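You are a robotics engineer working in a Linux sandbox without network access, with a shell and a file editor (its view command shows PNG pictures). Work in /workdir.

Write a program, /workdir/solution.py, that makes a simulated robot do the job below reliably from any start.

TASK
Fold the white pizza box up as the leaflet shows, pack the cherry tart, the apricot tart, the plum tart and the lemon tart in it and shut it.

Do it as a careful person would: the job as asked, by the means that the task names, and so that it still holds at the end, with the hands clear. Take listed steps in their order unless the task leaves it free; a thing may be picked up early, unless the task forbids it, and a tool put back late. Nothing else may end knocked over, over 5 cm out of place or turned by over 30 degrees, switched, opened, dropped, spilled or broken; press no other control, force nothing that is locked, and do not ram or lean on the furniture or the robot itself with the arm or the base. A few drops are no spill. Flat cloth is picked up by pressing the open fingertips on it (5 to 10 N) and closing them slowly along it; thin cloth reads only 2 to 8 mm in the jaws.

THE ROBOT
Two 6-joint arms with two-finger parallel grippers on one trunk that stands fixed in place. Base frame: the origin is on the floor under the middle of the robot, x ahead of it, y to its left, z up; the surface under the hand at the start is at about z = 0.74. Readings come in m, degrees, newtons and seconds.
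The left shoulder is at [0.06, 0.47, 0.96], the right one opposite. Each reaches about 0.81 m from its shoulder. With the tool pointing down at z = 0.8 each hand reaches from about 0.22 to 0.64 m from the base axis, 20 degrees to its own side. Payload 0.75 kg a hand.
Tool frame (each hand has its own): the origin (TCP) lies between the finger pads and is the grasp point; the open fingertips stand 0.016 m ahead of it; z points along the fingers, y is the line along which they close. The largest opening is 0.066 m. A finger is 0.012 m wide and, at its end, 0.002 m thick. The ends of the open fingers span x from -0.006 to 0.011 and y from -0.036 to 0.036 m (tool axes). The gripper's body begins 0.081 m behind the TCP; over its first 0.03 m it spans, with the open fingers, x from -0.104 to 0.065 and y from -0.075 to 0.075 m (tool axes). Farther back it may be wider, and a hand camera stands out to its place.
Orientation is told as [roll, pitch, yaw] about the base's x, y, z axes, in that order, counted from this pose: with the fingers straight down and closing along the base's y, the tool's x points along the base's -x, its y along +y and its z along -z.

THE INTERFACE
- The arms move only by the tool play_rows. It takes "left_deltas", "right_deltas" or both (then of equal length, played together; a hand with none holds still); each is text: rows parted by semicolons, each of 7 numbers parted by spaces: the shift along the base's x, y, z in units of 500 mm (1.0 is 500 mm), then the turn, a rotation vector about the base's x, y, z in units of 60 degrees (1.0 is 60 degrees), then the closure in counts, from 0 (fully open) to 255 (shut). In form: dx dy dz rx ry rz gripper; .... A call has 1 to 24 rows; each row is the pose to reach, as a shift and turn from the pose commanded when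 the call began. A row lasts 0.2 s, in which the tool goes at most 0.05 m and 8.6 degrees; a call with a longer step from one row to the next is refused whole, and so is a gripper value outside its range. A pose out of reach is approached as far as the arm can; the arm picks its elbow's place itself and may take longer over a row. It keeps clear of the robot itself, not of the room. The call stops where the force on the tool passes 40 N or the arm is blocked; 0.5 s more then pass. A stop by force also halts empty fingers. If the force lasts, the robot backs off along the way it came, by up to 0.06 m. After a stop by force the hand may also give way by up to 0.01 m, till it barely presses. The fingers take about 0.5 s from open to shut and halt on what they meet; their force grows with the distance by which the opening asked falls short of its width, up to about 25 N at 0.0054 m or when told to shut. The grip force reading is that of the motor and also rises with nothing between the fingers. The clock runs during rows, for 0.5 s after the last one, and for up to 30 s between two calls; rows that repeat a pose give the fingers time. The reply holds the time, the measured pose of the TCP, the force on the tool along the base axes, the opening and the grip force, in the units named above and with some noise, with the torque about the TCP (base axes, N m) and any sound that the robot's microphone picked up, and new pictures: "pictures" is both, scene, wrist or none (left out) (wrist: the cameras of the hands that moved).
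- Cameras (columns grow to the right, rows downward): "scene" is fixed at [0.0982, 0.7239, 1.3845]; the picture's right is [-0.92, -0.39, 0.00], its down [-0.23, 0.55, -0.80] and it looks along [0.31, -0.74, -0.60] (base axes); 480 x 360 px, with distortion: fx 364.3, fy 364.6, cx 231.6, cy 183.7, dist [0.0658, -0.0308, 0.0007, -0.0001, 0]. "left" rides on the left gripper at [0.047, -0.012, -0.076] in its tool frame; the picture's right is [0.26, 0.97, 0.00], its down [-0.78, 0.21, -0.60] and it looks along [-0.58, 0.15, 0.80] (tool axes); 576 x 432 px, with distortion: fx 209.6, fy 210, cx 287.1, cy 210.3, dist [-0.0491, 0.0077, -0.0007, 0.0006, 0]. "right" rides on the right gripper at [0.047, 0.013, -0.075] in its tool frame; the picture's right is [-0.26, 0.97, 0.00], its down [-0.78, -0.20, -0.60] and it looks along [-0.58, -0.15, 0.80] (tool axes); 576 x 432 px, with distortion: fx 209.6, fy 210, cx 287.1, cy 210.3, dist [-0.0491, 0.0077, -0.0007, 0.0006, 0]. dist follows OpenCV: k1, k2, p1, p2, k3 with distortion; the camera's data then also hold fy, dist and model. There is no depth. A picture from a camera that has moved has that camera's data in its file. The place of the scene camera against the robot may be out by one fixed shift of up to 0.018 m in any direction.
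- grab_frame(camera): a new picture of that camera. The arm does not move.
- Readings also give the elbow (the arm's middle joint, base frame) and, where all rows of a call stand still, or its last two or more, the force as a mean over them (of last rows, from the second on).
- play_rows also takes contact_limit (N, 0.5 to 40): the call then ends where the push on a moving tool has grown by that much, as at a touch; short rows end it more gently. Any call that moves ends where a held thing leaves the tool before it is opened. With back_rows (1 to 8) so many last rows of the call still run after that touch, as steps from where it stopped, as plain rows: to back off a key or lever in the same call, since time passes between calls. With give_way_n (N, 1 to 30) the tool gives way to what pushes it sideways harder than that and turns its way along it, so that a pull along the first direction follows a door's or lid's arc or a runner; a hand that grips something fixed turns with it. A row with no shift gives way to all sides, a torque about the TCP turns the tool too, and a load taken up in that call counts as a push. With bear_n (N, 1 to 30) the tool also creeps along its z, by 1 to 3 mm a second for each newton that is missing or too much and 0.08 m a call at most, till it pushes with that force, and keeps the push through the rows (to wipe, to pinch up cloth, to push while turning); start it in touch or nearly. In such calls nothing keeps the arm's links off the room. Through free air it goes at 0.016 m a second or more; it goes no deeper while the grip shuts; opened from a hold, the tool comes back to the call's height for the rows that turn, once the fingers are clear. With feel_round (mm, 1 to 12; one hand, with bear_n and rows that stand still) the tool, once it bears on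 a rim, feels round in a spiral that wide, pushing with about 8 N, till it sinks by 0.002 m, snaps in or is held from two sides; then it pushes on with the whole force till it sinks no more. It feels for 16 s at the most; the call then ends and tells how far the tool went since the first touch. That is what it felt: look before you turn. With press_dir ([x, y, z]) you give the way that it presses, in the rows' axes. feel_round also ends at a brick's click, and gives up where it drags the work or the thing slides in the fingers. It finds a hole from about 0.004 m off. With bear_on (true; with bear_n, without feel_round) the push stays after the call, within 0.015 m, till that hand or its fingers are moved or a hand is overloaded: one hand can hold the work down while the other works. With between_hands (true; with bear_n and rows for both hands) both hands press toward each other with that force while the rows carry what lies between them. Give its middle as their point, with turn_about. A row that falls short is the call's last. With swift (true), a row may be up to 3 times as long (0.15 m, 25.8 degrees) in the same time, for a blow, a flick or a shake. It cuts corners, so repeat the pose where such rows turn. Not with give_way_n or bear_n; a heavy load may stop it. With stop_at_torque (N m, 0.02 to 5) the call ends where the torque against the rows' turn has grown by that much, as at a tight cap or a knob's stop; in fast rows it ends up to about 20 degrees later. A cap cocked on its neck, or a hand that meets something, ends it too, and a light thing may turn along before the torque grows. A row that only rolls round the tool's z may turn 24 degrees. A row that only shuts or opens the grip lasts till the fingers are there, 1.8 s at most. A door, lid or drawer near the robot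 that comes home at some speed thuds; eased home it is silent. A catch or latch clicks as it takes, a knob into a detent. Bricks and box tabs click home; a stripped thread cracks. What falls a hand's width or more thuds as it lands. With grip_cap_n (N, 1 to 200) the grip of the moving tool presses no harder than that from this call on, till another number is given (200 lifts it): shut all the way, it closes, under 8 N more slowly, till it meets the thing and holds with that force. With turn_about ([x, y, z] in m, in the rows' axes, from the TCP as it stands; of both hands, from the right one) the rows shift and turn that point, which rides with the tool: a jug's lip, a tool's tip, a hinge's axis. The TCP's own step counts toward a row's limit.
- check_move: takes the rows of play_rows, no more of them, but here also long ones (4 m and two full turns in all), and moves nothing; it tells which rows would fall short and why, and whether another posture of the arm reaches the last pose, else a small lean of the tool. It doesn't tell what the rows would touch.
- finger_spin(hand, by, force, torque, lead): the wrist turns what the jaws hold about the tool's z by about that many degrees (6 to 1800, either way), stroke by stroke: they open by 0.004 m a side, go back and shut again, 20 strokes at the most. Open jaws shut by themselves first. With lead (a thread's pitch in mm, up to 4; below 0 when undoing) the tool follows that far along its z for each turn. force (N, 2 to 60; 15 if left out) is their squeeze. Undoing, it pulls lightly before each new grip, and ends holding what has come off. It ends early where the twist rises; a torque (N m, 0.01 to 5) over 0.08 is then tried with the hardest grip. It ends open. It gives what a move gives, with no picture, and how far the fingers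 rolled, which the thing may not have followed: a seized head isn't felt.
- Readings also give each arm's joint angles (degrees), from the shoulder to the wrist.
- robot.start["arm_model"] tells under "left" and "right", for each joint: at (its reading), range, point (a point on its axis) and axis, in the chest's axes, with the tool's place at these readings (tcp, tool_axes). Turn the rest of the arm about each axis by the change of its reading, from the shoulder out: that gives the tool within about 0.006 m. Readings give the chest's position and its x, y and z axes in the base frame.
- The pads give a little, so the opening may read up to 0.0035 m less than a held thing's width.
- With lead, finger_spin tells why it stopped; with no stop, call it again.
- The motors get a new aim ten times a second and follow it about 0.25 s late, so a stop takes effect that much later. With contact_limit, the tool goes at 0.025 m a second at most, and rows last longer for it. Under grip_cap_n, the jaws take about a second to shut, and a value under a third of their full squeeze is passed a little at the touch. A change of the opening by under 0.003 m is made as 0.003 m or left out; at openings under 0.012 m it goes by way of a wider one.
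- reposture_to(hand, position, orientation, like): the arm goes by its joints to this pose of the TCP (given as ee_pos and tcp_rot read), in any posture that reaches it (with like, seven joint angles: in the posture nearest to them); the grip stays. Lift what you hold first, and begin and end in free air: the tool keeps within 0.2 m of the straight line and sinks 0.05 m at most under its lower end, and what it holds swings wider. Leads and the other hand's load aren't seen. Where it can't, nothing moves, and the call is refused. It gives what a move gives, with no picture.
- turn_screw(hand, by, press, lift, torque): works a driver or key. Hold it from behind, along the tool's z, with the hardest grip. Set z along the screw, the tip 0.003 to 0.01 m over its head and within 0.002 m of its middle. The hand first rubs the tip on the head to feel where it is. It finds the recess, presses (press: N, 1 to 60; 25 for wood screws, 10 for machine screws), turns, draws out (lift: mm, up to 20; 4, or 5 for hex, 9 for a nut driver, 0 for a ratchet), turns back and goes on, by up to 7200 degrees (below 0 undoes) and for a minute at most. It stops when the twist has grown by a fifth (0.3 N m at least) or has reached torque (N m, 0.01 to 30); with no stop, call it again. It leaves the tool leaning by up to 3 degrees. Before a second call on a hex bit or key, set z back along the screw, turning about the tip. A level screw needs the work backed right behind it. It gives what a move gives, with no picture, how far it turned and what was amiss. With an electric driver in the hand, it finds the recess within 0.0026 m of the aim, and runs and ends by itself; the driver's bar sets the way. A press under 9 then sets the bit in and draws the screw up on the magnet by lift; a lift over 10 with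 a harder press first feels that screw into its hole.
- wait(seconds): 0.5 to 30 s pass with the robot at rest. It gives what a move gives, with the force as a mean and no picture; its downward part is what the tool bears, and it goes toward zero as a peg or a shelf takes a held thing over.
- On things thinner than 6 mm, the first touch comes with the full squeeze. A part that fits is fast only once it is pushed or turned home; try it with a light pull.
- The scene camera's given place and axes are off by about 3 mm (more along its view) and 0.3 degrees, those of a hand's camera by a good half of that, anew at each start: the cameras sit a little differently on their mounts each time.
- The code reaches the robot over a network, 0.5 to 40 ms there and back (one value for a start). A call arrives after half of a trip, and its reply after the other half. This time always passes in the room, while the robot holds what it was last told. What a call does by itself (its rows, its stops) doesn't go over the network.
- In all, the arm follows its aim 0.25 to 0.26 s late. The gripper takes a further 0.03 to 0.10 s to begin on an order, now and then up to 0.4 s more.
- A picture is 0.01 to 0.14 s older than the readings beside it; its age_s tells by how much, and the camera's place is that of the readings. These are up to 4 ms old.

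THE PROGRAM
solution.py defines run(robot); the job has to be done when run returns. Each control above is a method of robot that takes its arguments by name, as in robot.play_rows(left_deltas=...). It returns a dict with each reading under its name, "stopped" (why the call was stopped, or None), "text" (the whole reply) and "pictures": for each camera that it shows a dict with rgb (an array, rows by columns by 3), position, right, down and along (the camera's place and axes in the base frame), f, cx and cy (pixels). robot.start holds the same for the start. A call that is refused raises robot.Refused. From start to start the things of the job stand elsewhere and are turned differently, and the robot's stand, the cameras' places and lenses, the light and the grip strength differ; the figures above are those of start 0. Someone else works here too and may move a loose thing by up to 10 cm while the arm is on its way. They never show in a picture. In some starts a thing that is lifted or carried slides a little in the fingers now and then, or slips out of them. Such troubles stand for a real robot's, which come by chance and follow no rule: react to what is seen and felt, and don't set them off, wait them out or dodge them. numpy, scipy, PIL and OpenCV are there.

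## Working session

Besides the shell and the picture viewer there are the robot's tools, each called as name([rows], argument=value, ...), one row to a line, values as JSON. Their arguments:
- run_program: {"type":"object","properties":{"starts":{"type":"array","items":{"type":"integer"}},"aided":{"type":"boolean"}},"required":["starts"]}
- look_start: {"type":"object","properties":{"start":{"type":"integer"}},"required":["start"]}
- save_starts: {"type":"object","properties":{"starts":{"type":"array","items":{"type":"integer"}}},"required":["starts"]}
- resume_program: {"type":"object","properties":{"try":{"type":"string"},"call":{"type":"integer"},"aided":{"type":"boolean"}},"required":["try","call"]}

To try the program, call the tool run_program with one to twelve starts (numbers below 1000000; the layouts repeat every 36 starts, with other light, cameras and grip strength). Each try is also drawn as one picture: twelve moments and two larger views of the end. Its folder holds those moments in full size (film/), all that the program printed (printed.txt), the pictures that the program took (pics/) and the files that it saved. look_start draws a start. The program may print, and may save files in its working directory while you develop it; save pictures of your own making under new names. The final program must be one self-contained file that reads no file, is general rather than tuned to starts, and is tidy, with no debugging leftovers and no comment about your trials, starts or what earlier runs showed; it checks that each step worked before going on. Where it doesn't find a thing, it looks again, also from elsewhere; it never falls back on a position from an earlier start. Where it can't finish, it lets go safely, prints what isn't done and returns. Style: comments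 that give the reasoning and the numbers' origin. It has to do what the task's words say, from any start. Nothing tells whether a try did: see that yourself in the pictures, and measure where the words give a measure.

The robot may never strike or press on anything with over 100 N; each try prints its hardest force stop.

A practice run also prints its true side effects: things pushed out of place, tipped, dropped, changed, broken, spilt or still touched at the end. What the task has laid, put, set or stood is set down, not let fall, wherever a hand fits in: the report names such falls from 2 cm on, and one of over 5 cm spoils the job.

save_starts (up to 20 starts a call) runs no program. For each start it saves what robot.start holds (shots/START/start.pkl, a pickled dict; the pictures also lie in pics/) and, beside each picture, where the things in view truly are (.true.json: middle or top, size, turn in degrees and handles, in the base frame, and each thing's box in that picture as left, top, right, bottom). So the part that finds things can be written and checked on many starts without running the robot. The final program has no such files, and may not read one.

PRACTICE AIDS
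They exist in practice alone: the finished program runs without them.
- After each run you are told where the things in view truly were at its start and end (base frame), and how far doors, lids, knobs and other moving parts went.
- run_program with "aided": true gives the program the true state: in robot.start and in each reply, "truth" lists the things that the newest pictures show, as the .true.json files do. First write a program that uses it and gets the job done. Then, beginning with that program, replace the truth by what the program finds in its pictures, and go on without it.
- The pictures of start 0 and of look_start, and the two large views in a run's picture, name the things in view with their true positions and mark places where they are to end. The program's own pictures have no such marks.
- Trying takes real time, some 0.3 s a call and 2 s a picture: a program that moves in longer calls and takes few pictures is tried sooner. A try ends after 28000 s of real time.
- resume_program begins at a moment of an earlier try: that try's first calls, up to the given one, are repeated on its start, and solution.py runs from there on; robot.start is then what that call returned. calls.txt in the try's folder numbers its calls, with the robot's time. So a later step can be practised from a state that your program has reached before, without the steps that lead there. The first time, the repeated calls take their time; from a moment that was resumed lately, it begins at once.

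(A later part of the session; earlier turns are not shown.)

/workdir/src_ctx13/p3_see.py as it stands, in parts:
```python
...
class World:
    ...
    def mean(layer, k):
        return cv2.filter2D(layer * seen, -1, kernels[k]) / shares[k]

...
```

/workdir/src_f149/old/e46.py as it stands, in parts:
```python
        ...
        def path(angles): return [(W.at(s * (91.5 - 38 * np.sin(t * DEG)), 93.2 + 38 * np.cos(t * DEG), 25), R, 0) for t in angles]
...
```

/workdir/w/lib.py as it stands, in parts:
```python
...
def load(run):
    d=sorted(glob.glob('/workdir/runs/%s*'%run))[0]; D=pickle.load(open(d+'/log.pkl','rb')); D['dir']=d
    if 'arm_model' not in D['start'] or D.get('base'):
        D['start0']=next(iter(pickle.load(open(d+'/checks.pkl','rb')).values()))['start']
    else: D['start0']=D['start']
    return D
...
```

View /workdir/w/sheet.png

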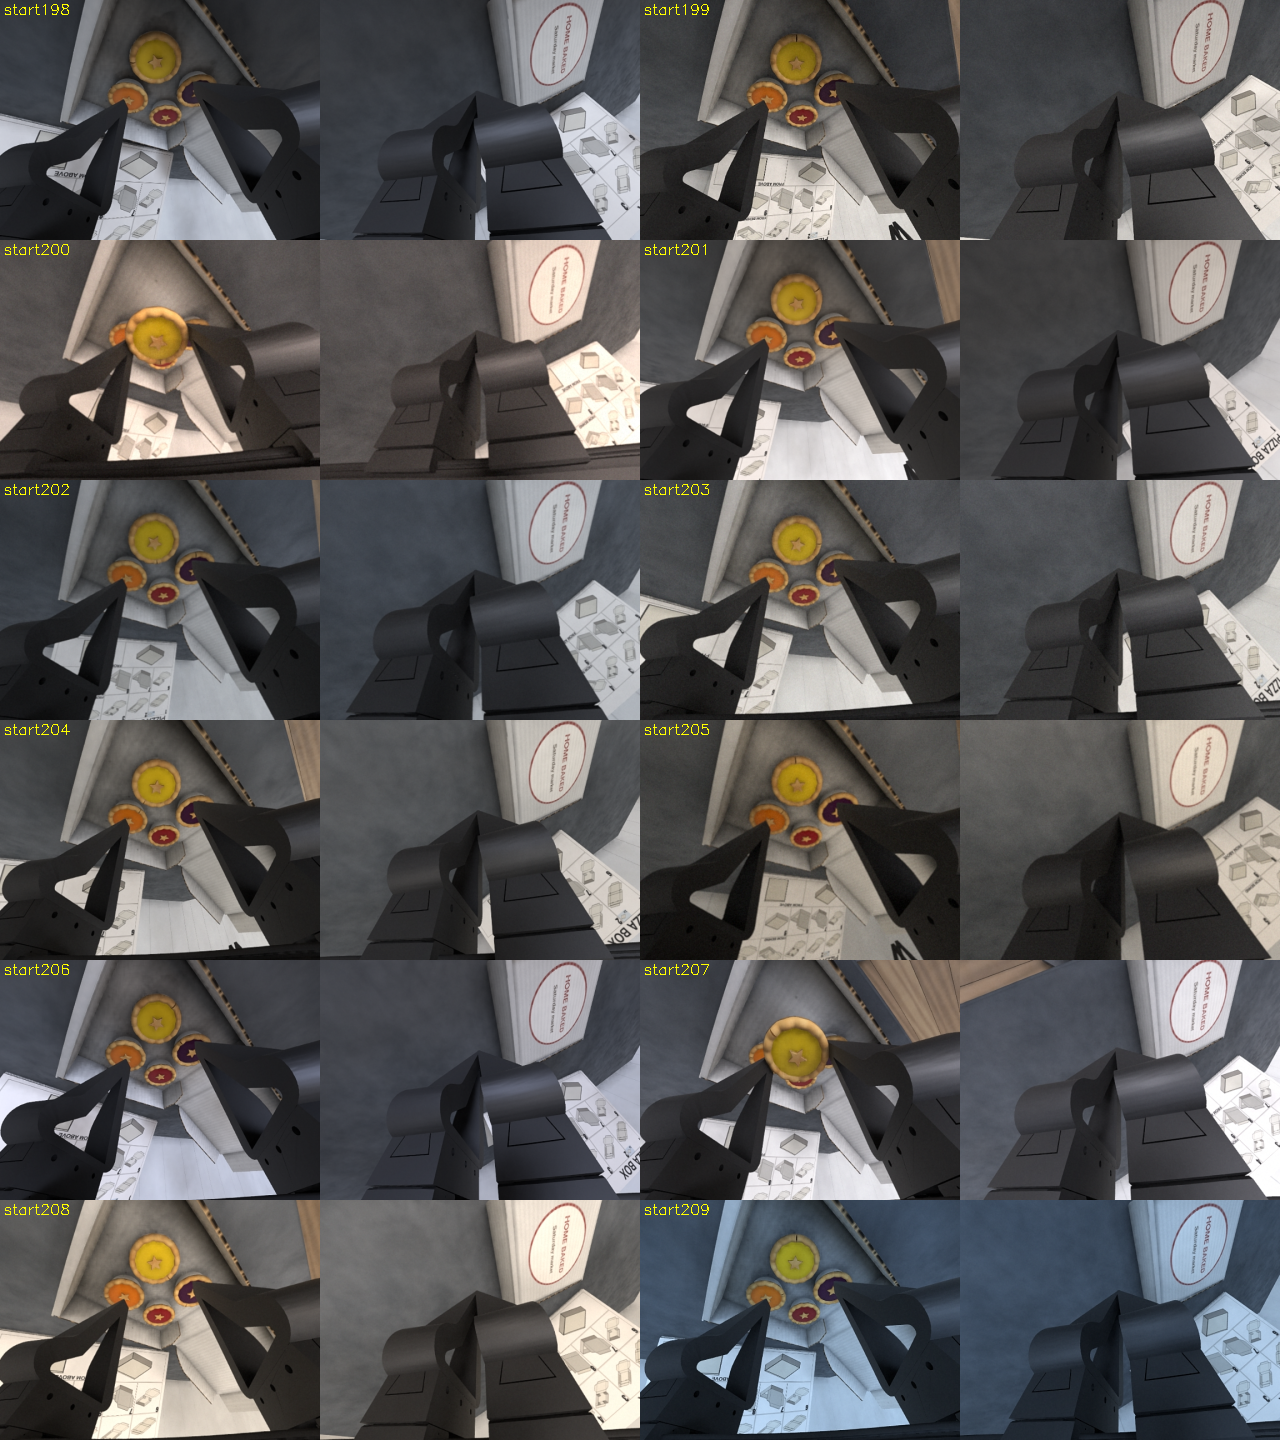

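View /workdir/runs/152_start198/film.png

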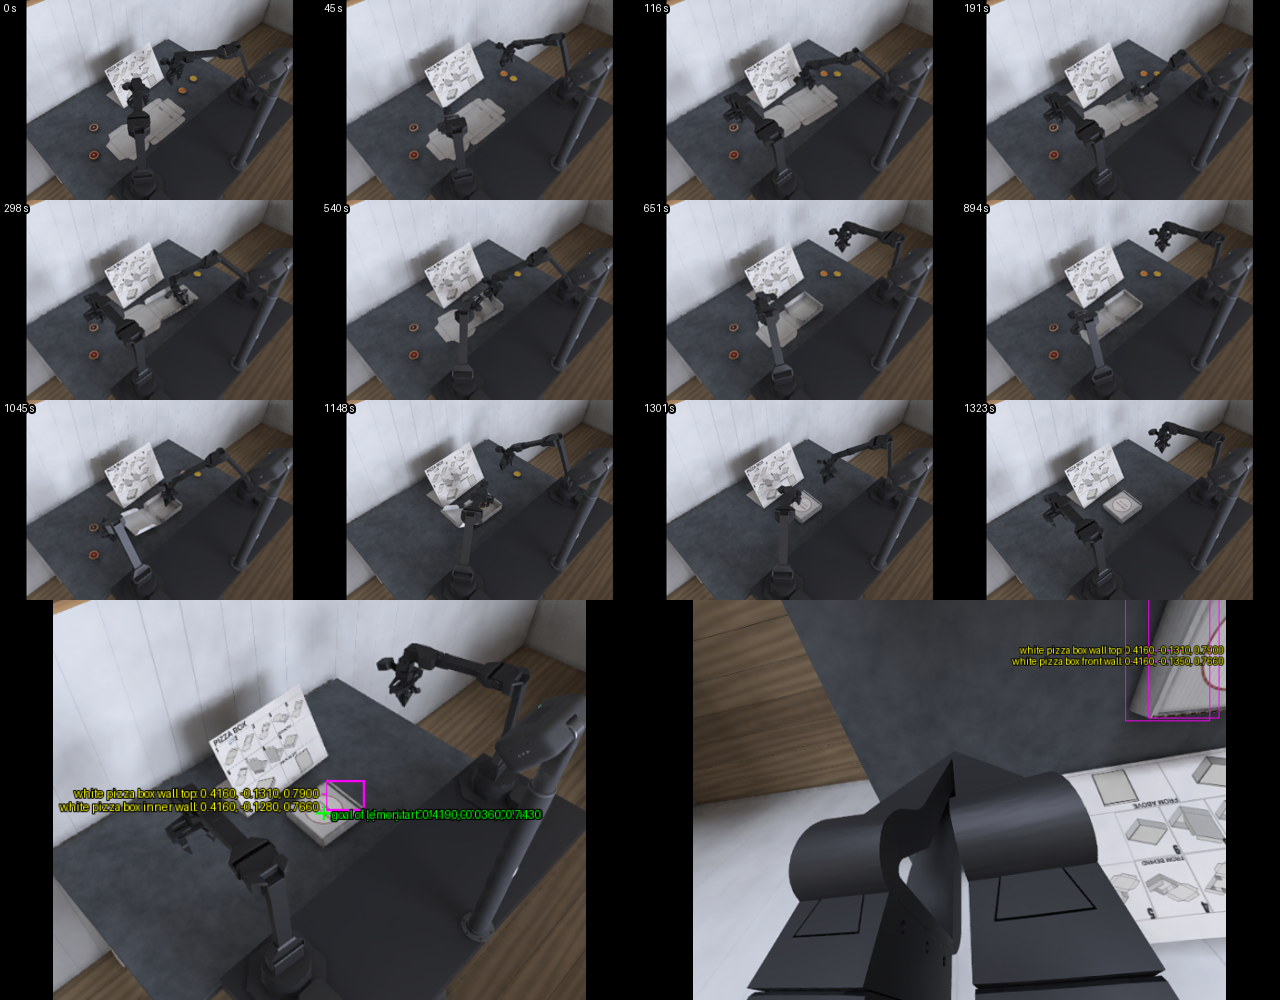

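```bash
cd /workdir && tail -90 runs/152_start198/calls.txt | cut -c1-170
```

```text
652 1170.4 s play_rows
653 1173.3 s play_rows
654 1174.7 s play_rows
655 1179.5 s play_rows
656 1179.5 s grab_frame
657 1179.5 s grab_frame
658 1181.5 s play_rows
659 1183.0 s play_rows
660 1185.2 s play_rows
661 1187.0 s play_rows
662 1189.3 s play_rows
663 1194.7 s play_rows
664 1196.5 s play_rows
665 1198.0 s play_rows
666 1199.8 s play_rows
667 1202.7 s play_rows
668 1204.9 s play_rows
669 1206.5 s play_rows
670 1207.9 s reposture_to
671 1209.0 s play_rows
672 1210.2 s play_rows
673 1211.9 s reposture_to
674 1213.1 s play_rows
675 1213.1 s grab_frame
676 1213.2 s grab_frame
677 1213.2 s grab_frame
678 1216.4 s reposture_to
679 1218.0 s reposture_to
680 1219.5 s play_rows
681 1219.5 s grab_frame
682 1221.2 s play_rows
683 1221.2 s grab_frame
684 1222.7 s play_rows
685 1222.7 s grab_frame
686 1224.7 s play_rows
687 1228.0 s play_rows
688 1229.9 s play_rows
689 1234.7 s play_rows
690 1234.7 s grab_frame
691 1234.8 s grab_frame
692 1236.7 s play_rows
693 1238.4 s play_rows
694 1241.2 s play_rows
695 1241.2 s grab_frame
696 1245.1 s play_rows
697 1246.5 s play_rows
698 1247.9 s reposture_to
699 1249.0 s play_rows
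700 1249.1 s grab_frame
701 1249.1 s grab_frame
702 1252.1 s play_rows
703 1253.7 s play_rows
704 1255.5 s reposture_to
705 1257.9 s play_rows
706 1259.7 s play_rows
707 1265.0 s play_rows
708 1270.0 s play_rows
709 1272.6 s play_rows
710 1272.6 s grab_frame
711 1272.7 s grab_frame
712 1276.0 s play_rows
713 1277.8 s play_rows
714 1279.8 s play_rows
715 1281.0 s play_rows
716 1282.3 s play_rows
717 1283.7 s play_rows
718 1285.7 s play_rows
719 1287.2 s play_rows
720 1288.5 s play_rows
721 1289.9 s play_rows
722 1291.4 s play_rows
723 1292.6 s play_rows
724 1294.5 s play_rows
725 1298.1 s play_rows
726 1300.5 s play_rows
727 1300.5 s grab_frame
728 1300.6 s grab_frame
729 1300.6 s grab_frame
730 1304.7 s play_rows
731 1307.9 s play_rows
732 1311.1 s play_rows
733 1314.0 s play_rows
734 1314.1 s grab_frame
735 1314.2 s grab_frame
736 1314.2 s grab_frame
737 1314.3 s grab_frame
738 1317.9 s play_rows
739 1320.1 s play_rows
740 1321.7 s reposture_to
741 1323.1 s reposture_to
```

```bash
cd /workdir && cat > w/chk152.py <<'E'
import glob,os,cv2,json,numpy as np
def pics(s,cam):
    return sorted(glob.glob('runs/152_start%d/pics/*_%s.png'%(s,cam)),key=lambda f:int(os.path.basename(f).split('_')[0]))
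def tile(f):
    im=cv2.resize(cv2.imread(f),(320,240),interpolation=cv2.INTER_AREA)
    j=json.load(open(f[:-3]+'json'))
    cv2.putText(im,f.split('/')[1][-3:]+' '+os.path.basename(f)+' z%.3f'%j['position'][2],(3,14),0,0.45,(0,255,255),1)
    return im
T=[tile(f) for f in pics(198,'right')[-16:-4]]
for s in (200,207):
    T+=[tile(f) for f in pics(s,'right')[-8:-4]]
cv2.imwrite('w/chk152.png',np.vstack([np.hstack(T[i:i+4]) for i in range(0,len(T),4)]))
E
python3 w/chk152.py; grep -n "def pack_tart\|def pack\|def take_tart\|def lift_tart\|def fetch\|def pick" solution.py
```

```text
1691:    def pick(self, hand, name, lean):
1993:    def pack(self, name):
```

View /workdir/w/chk152.png

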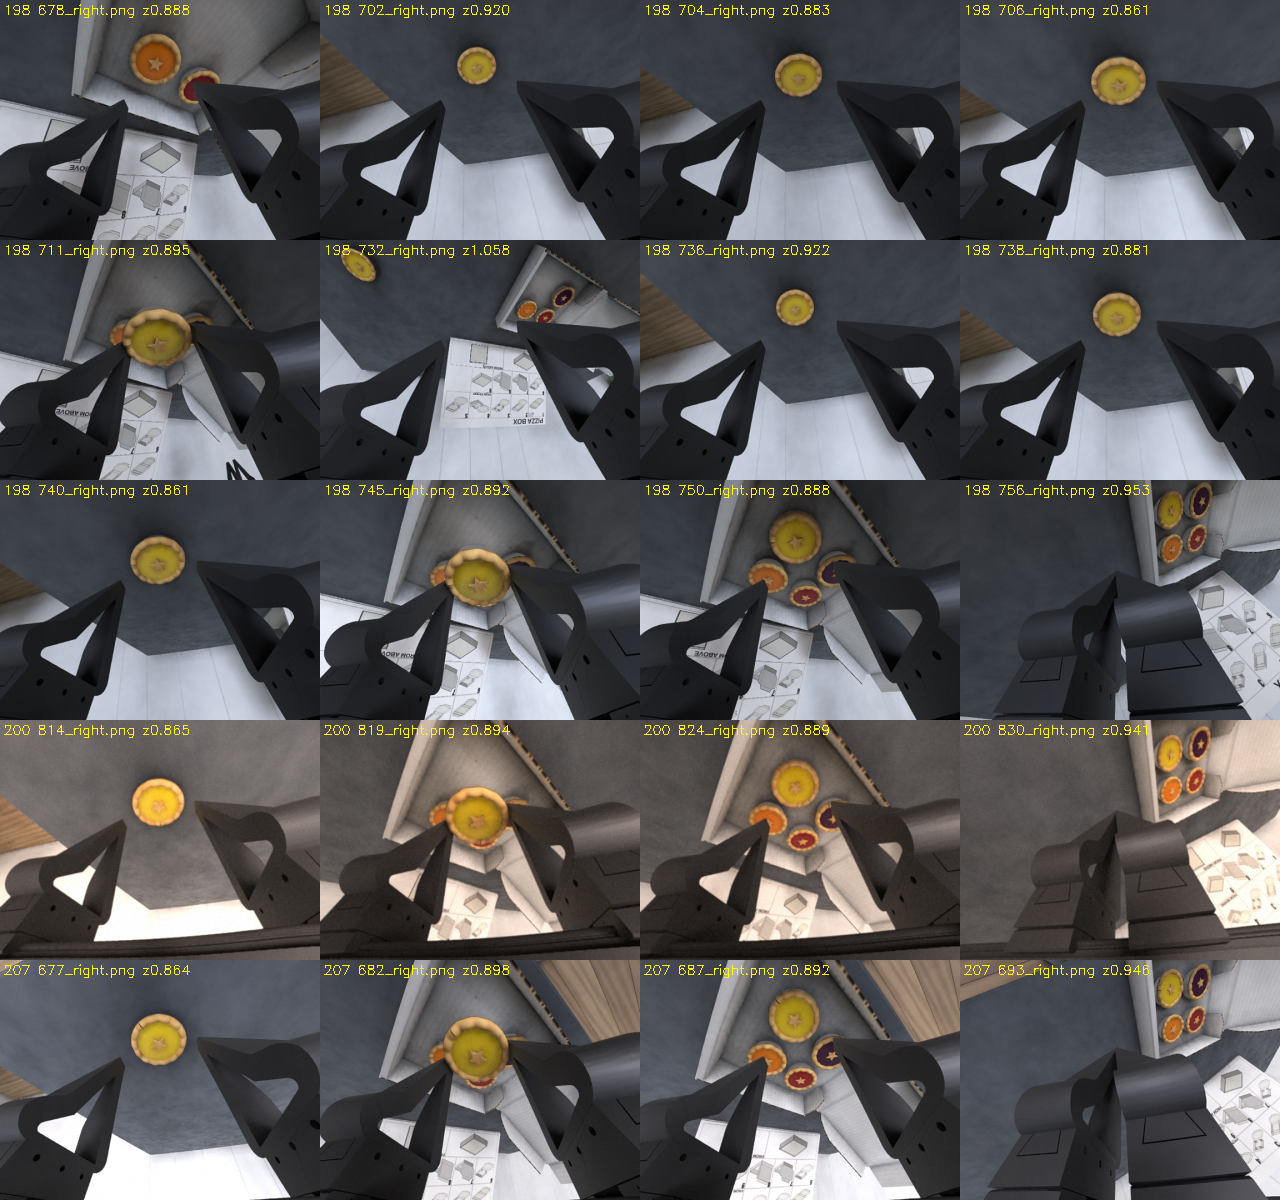

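```bash
cd /workdir && sed -n 1691,1775p solution.py; sed -n 1993,2050p solution.py
```

```text
    def pick(self, hand, name, lean):
        """Look at a tart closely, follow it if it has been moved a little, and grip it gently."""
        point, lift = self.find_tart(name), 2.5 * max(lean - 32, 0)     # a far lean brings the camera too low
        hand.rise(self.world.top() + 50)
        hand.fly(self.grasp_pose(hand, point, lean).backed(130).raised(lift))
        # The last look is from just over the tart, and has to agree with the one before:
        # the open jaws clear the cup by only 5 mm a side.
        for back in (100, 58, 37, 37, 37):
            hand.arrive(self.grasp_pose(hand, point, lean).backed(back).raised(lift), stride=20)
            views = self.views(hand.name)
            self.tarts.pop(name, None)
            self.note_tarts(views)
            point, shift = self.find_tart(name), np.linalg.norm(self.find_tart(name) - point)
            if back == 37 and shift < 3 * MM or shift > 35 * MM or hand.height > 130:
                break
        if shift > 3 * MM or hand.height > 130:
            raise Failed(f"the {name} tart has been moved")
        pose = self.grasp_pose(hand, point, lean)
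        hand.move(pose.backed(24), pose, stride=10)
        hand.move(*[pose.opened(0)] * 6, cap=TART_GRIP)
        hand.tart, self.taken = name, (point, pose)
        del self.tarts[name]
        hand.move(pose.opened(0).raised(30), stride=15)
        self.check_held(hand, name)

    def check_held(self, hand, name):
        """The cup tapers, and reads 45 to 50 mm where it is held."""
        if not 38 < hand.width < 60:
            hand.tart = None
            raise Failed(f"the {name} tart is not in the fingers")

    def put(self, hand, name, pose, opening):
        """Lower a tart until it just bears on what is under it, and let go."""
        hand.arrive(pose.opened(0).raised(25), stride=15)
        self.check_held(hand, name)
        hand.move(pose.opened(0).pressing(2), stride=6)
        hand.tart = None
        hand.move(*[pose.opened(opening)] * 3, pose.opened(opening).raised(60), stride=10)

    def put_back(self, hand):
        """Carry the tart in hand back over the box, and set it down where it was taken."""
        name, (point, pose) = hand.tart, self.taken
        hand.move(*[hand.here()] * 4)   # empty jaws need this time to shut
        self.check_held(hand, name)
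        hand.rise(self.world.top() + 40)
        hand.move(pose.opened(0).backed(100).raised(max(hand.height - 100, 0)), pose.opened(0).backed(60), stride=20)
        self.put(hand, name, pose, FULL_WIDTH)
        self.tarts[name] = point, 5 * MM

    def stations(self):
        """Where the box should lie, now and later: (x, y, yaw)."""
        world = self.world
        x, y, yaw, clear = STATIONS[2 if world.locked else int(self.sides_raised):].T
        return np.column_stack([np.maximum(x, self.edge + clear), y * world.sense,
                                yaw * world.sense + np.round(world.x[YAW] / np.pi) * np.pi])

    def off_station(self):
        return self.stations()[0] - np.r_[self.world.x[PLACE][:2], self.world.x[YAW]]

    def way_to_go(self):
        """How far the box's ends are from where they should be (mm)."""
        change = self.off_station()
        return (np.linalg.norm(change[:2]) + 0.2 * abs(change[2])) / MM

    def room(self, points):
        """Gap (mm) between tarts at these points and the space that the box and the hands need,
        at the box's stations and on its way there."""
        on_the_way = [(self.stations()[0] - t * self.off_station(), WORK_SPACE[:1]) for t in np.linspace(1, 0, 7)]
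        gaps = []
        for (*middle, yaw), spaces in on_the_way + [(station, WORK_SPACE) for station in self.stations()[-2:]]:
            x, y = ((np.atleast_2d(points) - middle) @ turn(UP * yaw)[:2, :2] / MM).T
            gaps += [np.hypot(np.maximum(np.abs(x) - half, 0), np.maximum(np.maximum(least - y, y - most), 0))
                     for half, least, most in spaces]
        return np.min(gaps, 0) - TART_RADIUS / MM

    def handy(self, hand, point):
        """Whether a tart there can be taken with the small lean that packing needs."""
        return point[0] > 0.28 and hand.ease(hand.reaching(point, GRASP_HEIGHT, 15)) > -3

    def note_packed(self, name, point):
        """Count a tart as packed if it stands within the walls, whether set down or slipped there."""
        place = self.world.local(np.r_[point, TABLE])[:2]
        if self.world.locked and np.abs(place).max() < 68:
            self.packed[name] = place

    def pack(self, name):
        world = self.world
        self.clear_space()
        if name in self.packed:
            return
        hand = self.hand_for(self.find_tart(name))
        other = self.front_hand if hand is self.lid_hand else self.lid_hand
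        if abs(other.here().tip[1]) < 0.3:
            other.park()
        place = self.free_place(hand)
        lean = min(hand.best_lean((self.find_tart(name), GRASP_HEIGHT), (world.at(*place), GRASP_HEIGHT)), 20)
        self.pick(hand, name, lean)

        def goal():
            return self.grasp_pose(hand, world.at(*place), lean).raised(CARD / MM).opened(0)

        # as low as can be: the one hand has to pass over the raised lid, the other over the front wall
        if hand is self.lid_hand:
            high = world.top() + 30
            way = [hand.here().raised(high - 30), goal().raised(high).shifted(world.towards(0, 0.12))]
        else:
            way = [hand.here().raised(38)]
        hand.arrive(*way, goal().raised(65), stride=25)
        self.check_held(hand, name)
        self.observe(hand.name, "scene")
        self.put(hand, name, goal(), 60)
        seen = find_tarts(self.views(hand.name)[0], TABLE + CARD)
        if name in seen:
            self.note_packed(name, seen[name][0])
        if name not in self.packed:
            raise Failed(f"the {name} tart is not seen in the box")
        hand.move(*[pose.opened(60) for pose in way[::-1]])

    def before_box(self):
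        return self.front_hand.pose(-15, -185, 120, 24)

    def expect_lid(self, state):
        for name, (angle, spread) in zip(("back", "lid", "flap"), LID_STATES[state]):
            self.world.expect(name, angle, spread)

    def lid_is_down(self):
        self.expect_lid("ajar or shut")
        self.observe("scene", *HANDS, slid=6)
        return self.world.doubt("lid") < VAGUE and self.world.angle("back") + self.world.angle("lid") > 170

    def astride(self, gape, r=None, lean=-35):
        """The open fingers, one of them r out on the lid; if no r is given, so far out that at the
        full lean the other one is just behind the back wall."""
        pose = self.on_lid(gape, r or (53.5 + 3 * sin(gape)) / cos(gape), lean=lean)
        return pose.shifted(self.world.towards(0, cos(lean), sin(lean)) * FULL_WIDTH / 2 * MM).opened(FULL_WIDTH)

    def back_up_front(self):
        """Set the shut fingers against the front wall, or a push on the lid may slide the box.
        If it has slid already, they first push it back to its station."""
        world, front = self.world, self.front_hand
        for _ in range(3):
            front.arrive(front.pose(0, -160, 90, 50), front.pose(0, -125, 35, 50))
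            front.move(front.pose(0, -100, 30, 50), stride=10)
```

```bash
cd /workdir && python3 - <<'E'
import json,cv2,numpy as np,importlib.util
def where(f):
    j=json.load(open(f[:-3]+'json')); im=cv2.imread(f).astype(np.float32)
    m=((im[...,2]-im[...,0])/(im.sum(2)+30)>0.25); m[260:]=0; m[:,:180]=0; m[:,400:]=0
    v,u=np.argwhere(m).mean(0)
    fx=j.get('fx',j.get('f')); d=np.array(j['along'])+np.array(j['right'])*(u-j['cx'])/fx+np.array(j['down'])*(v-j['cy'])/fx
    p=np.array(j['position']); return (p+d*(0.76-p[2])/d[2]).round(4)
for n in (702,706,736,740): print(n,where('runs/152_start198/pics/%d_right.png'%n))
E
grep -n "put_back" solution.py; sed -n '/def recover/,/^$/p' solution.py | head -50
echo ---; grep -n -i -E "#.*(trial|start [0-9]|earlier run|debug|todo|try [0-9])" solution.py; grep -n -E "^import|^from|np\.load|imread|imwrite|truth" solution.py; cmp solution.py runs/152_start209/solution.py && echo same_as_run
```

```text
702 [ 0.4593 -0.4633  0.76  ]
706 [ 0.4598 -0.4642  0.76  ]
736 [ 0.4578 -0.4685  0.76  ]
740 [ 0.4583 -0.4688  0.76  ]
1730:    def put_back(self, hand):
2196:                        self.put_back(hand)
---
9:import re
10:from functools import partial
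11:from typing import NamedTuple
13:import cv2
14:import numpy as np
15:from scipy.ndimage import gaussian_filter1d, map_coordinates
16:from scipy.spatial.transform import Rotation
same_as_run
```

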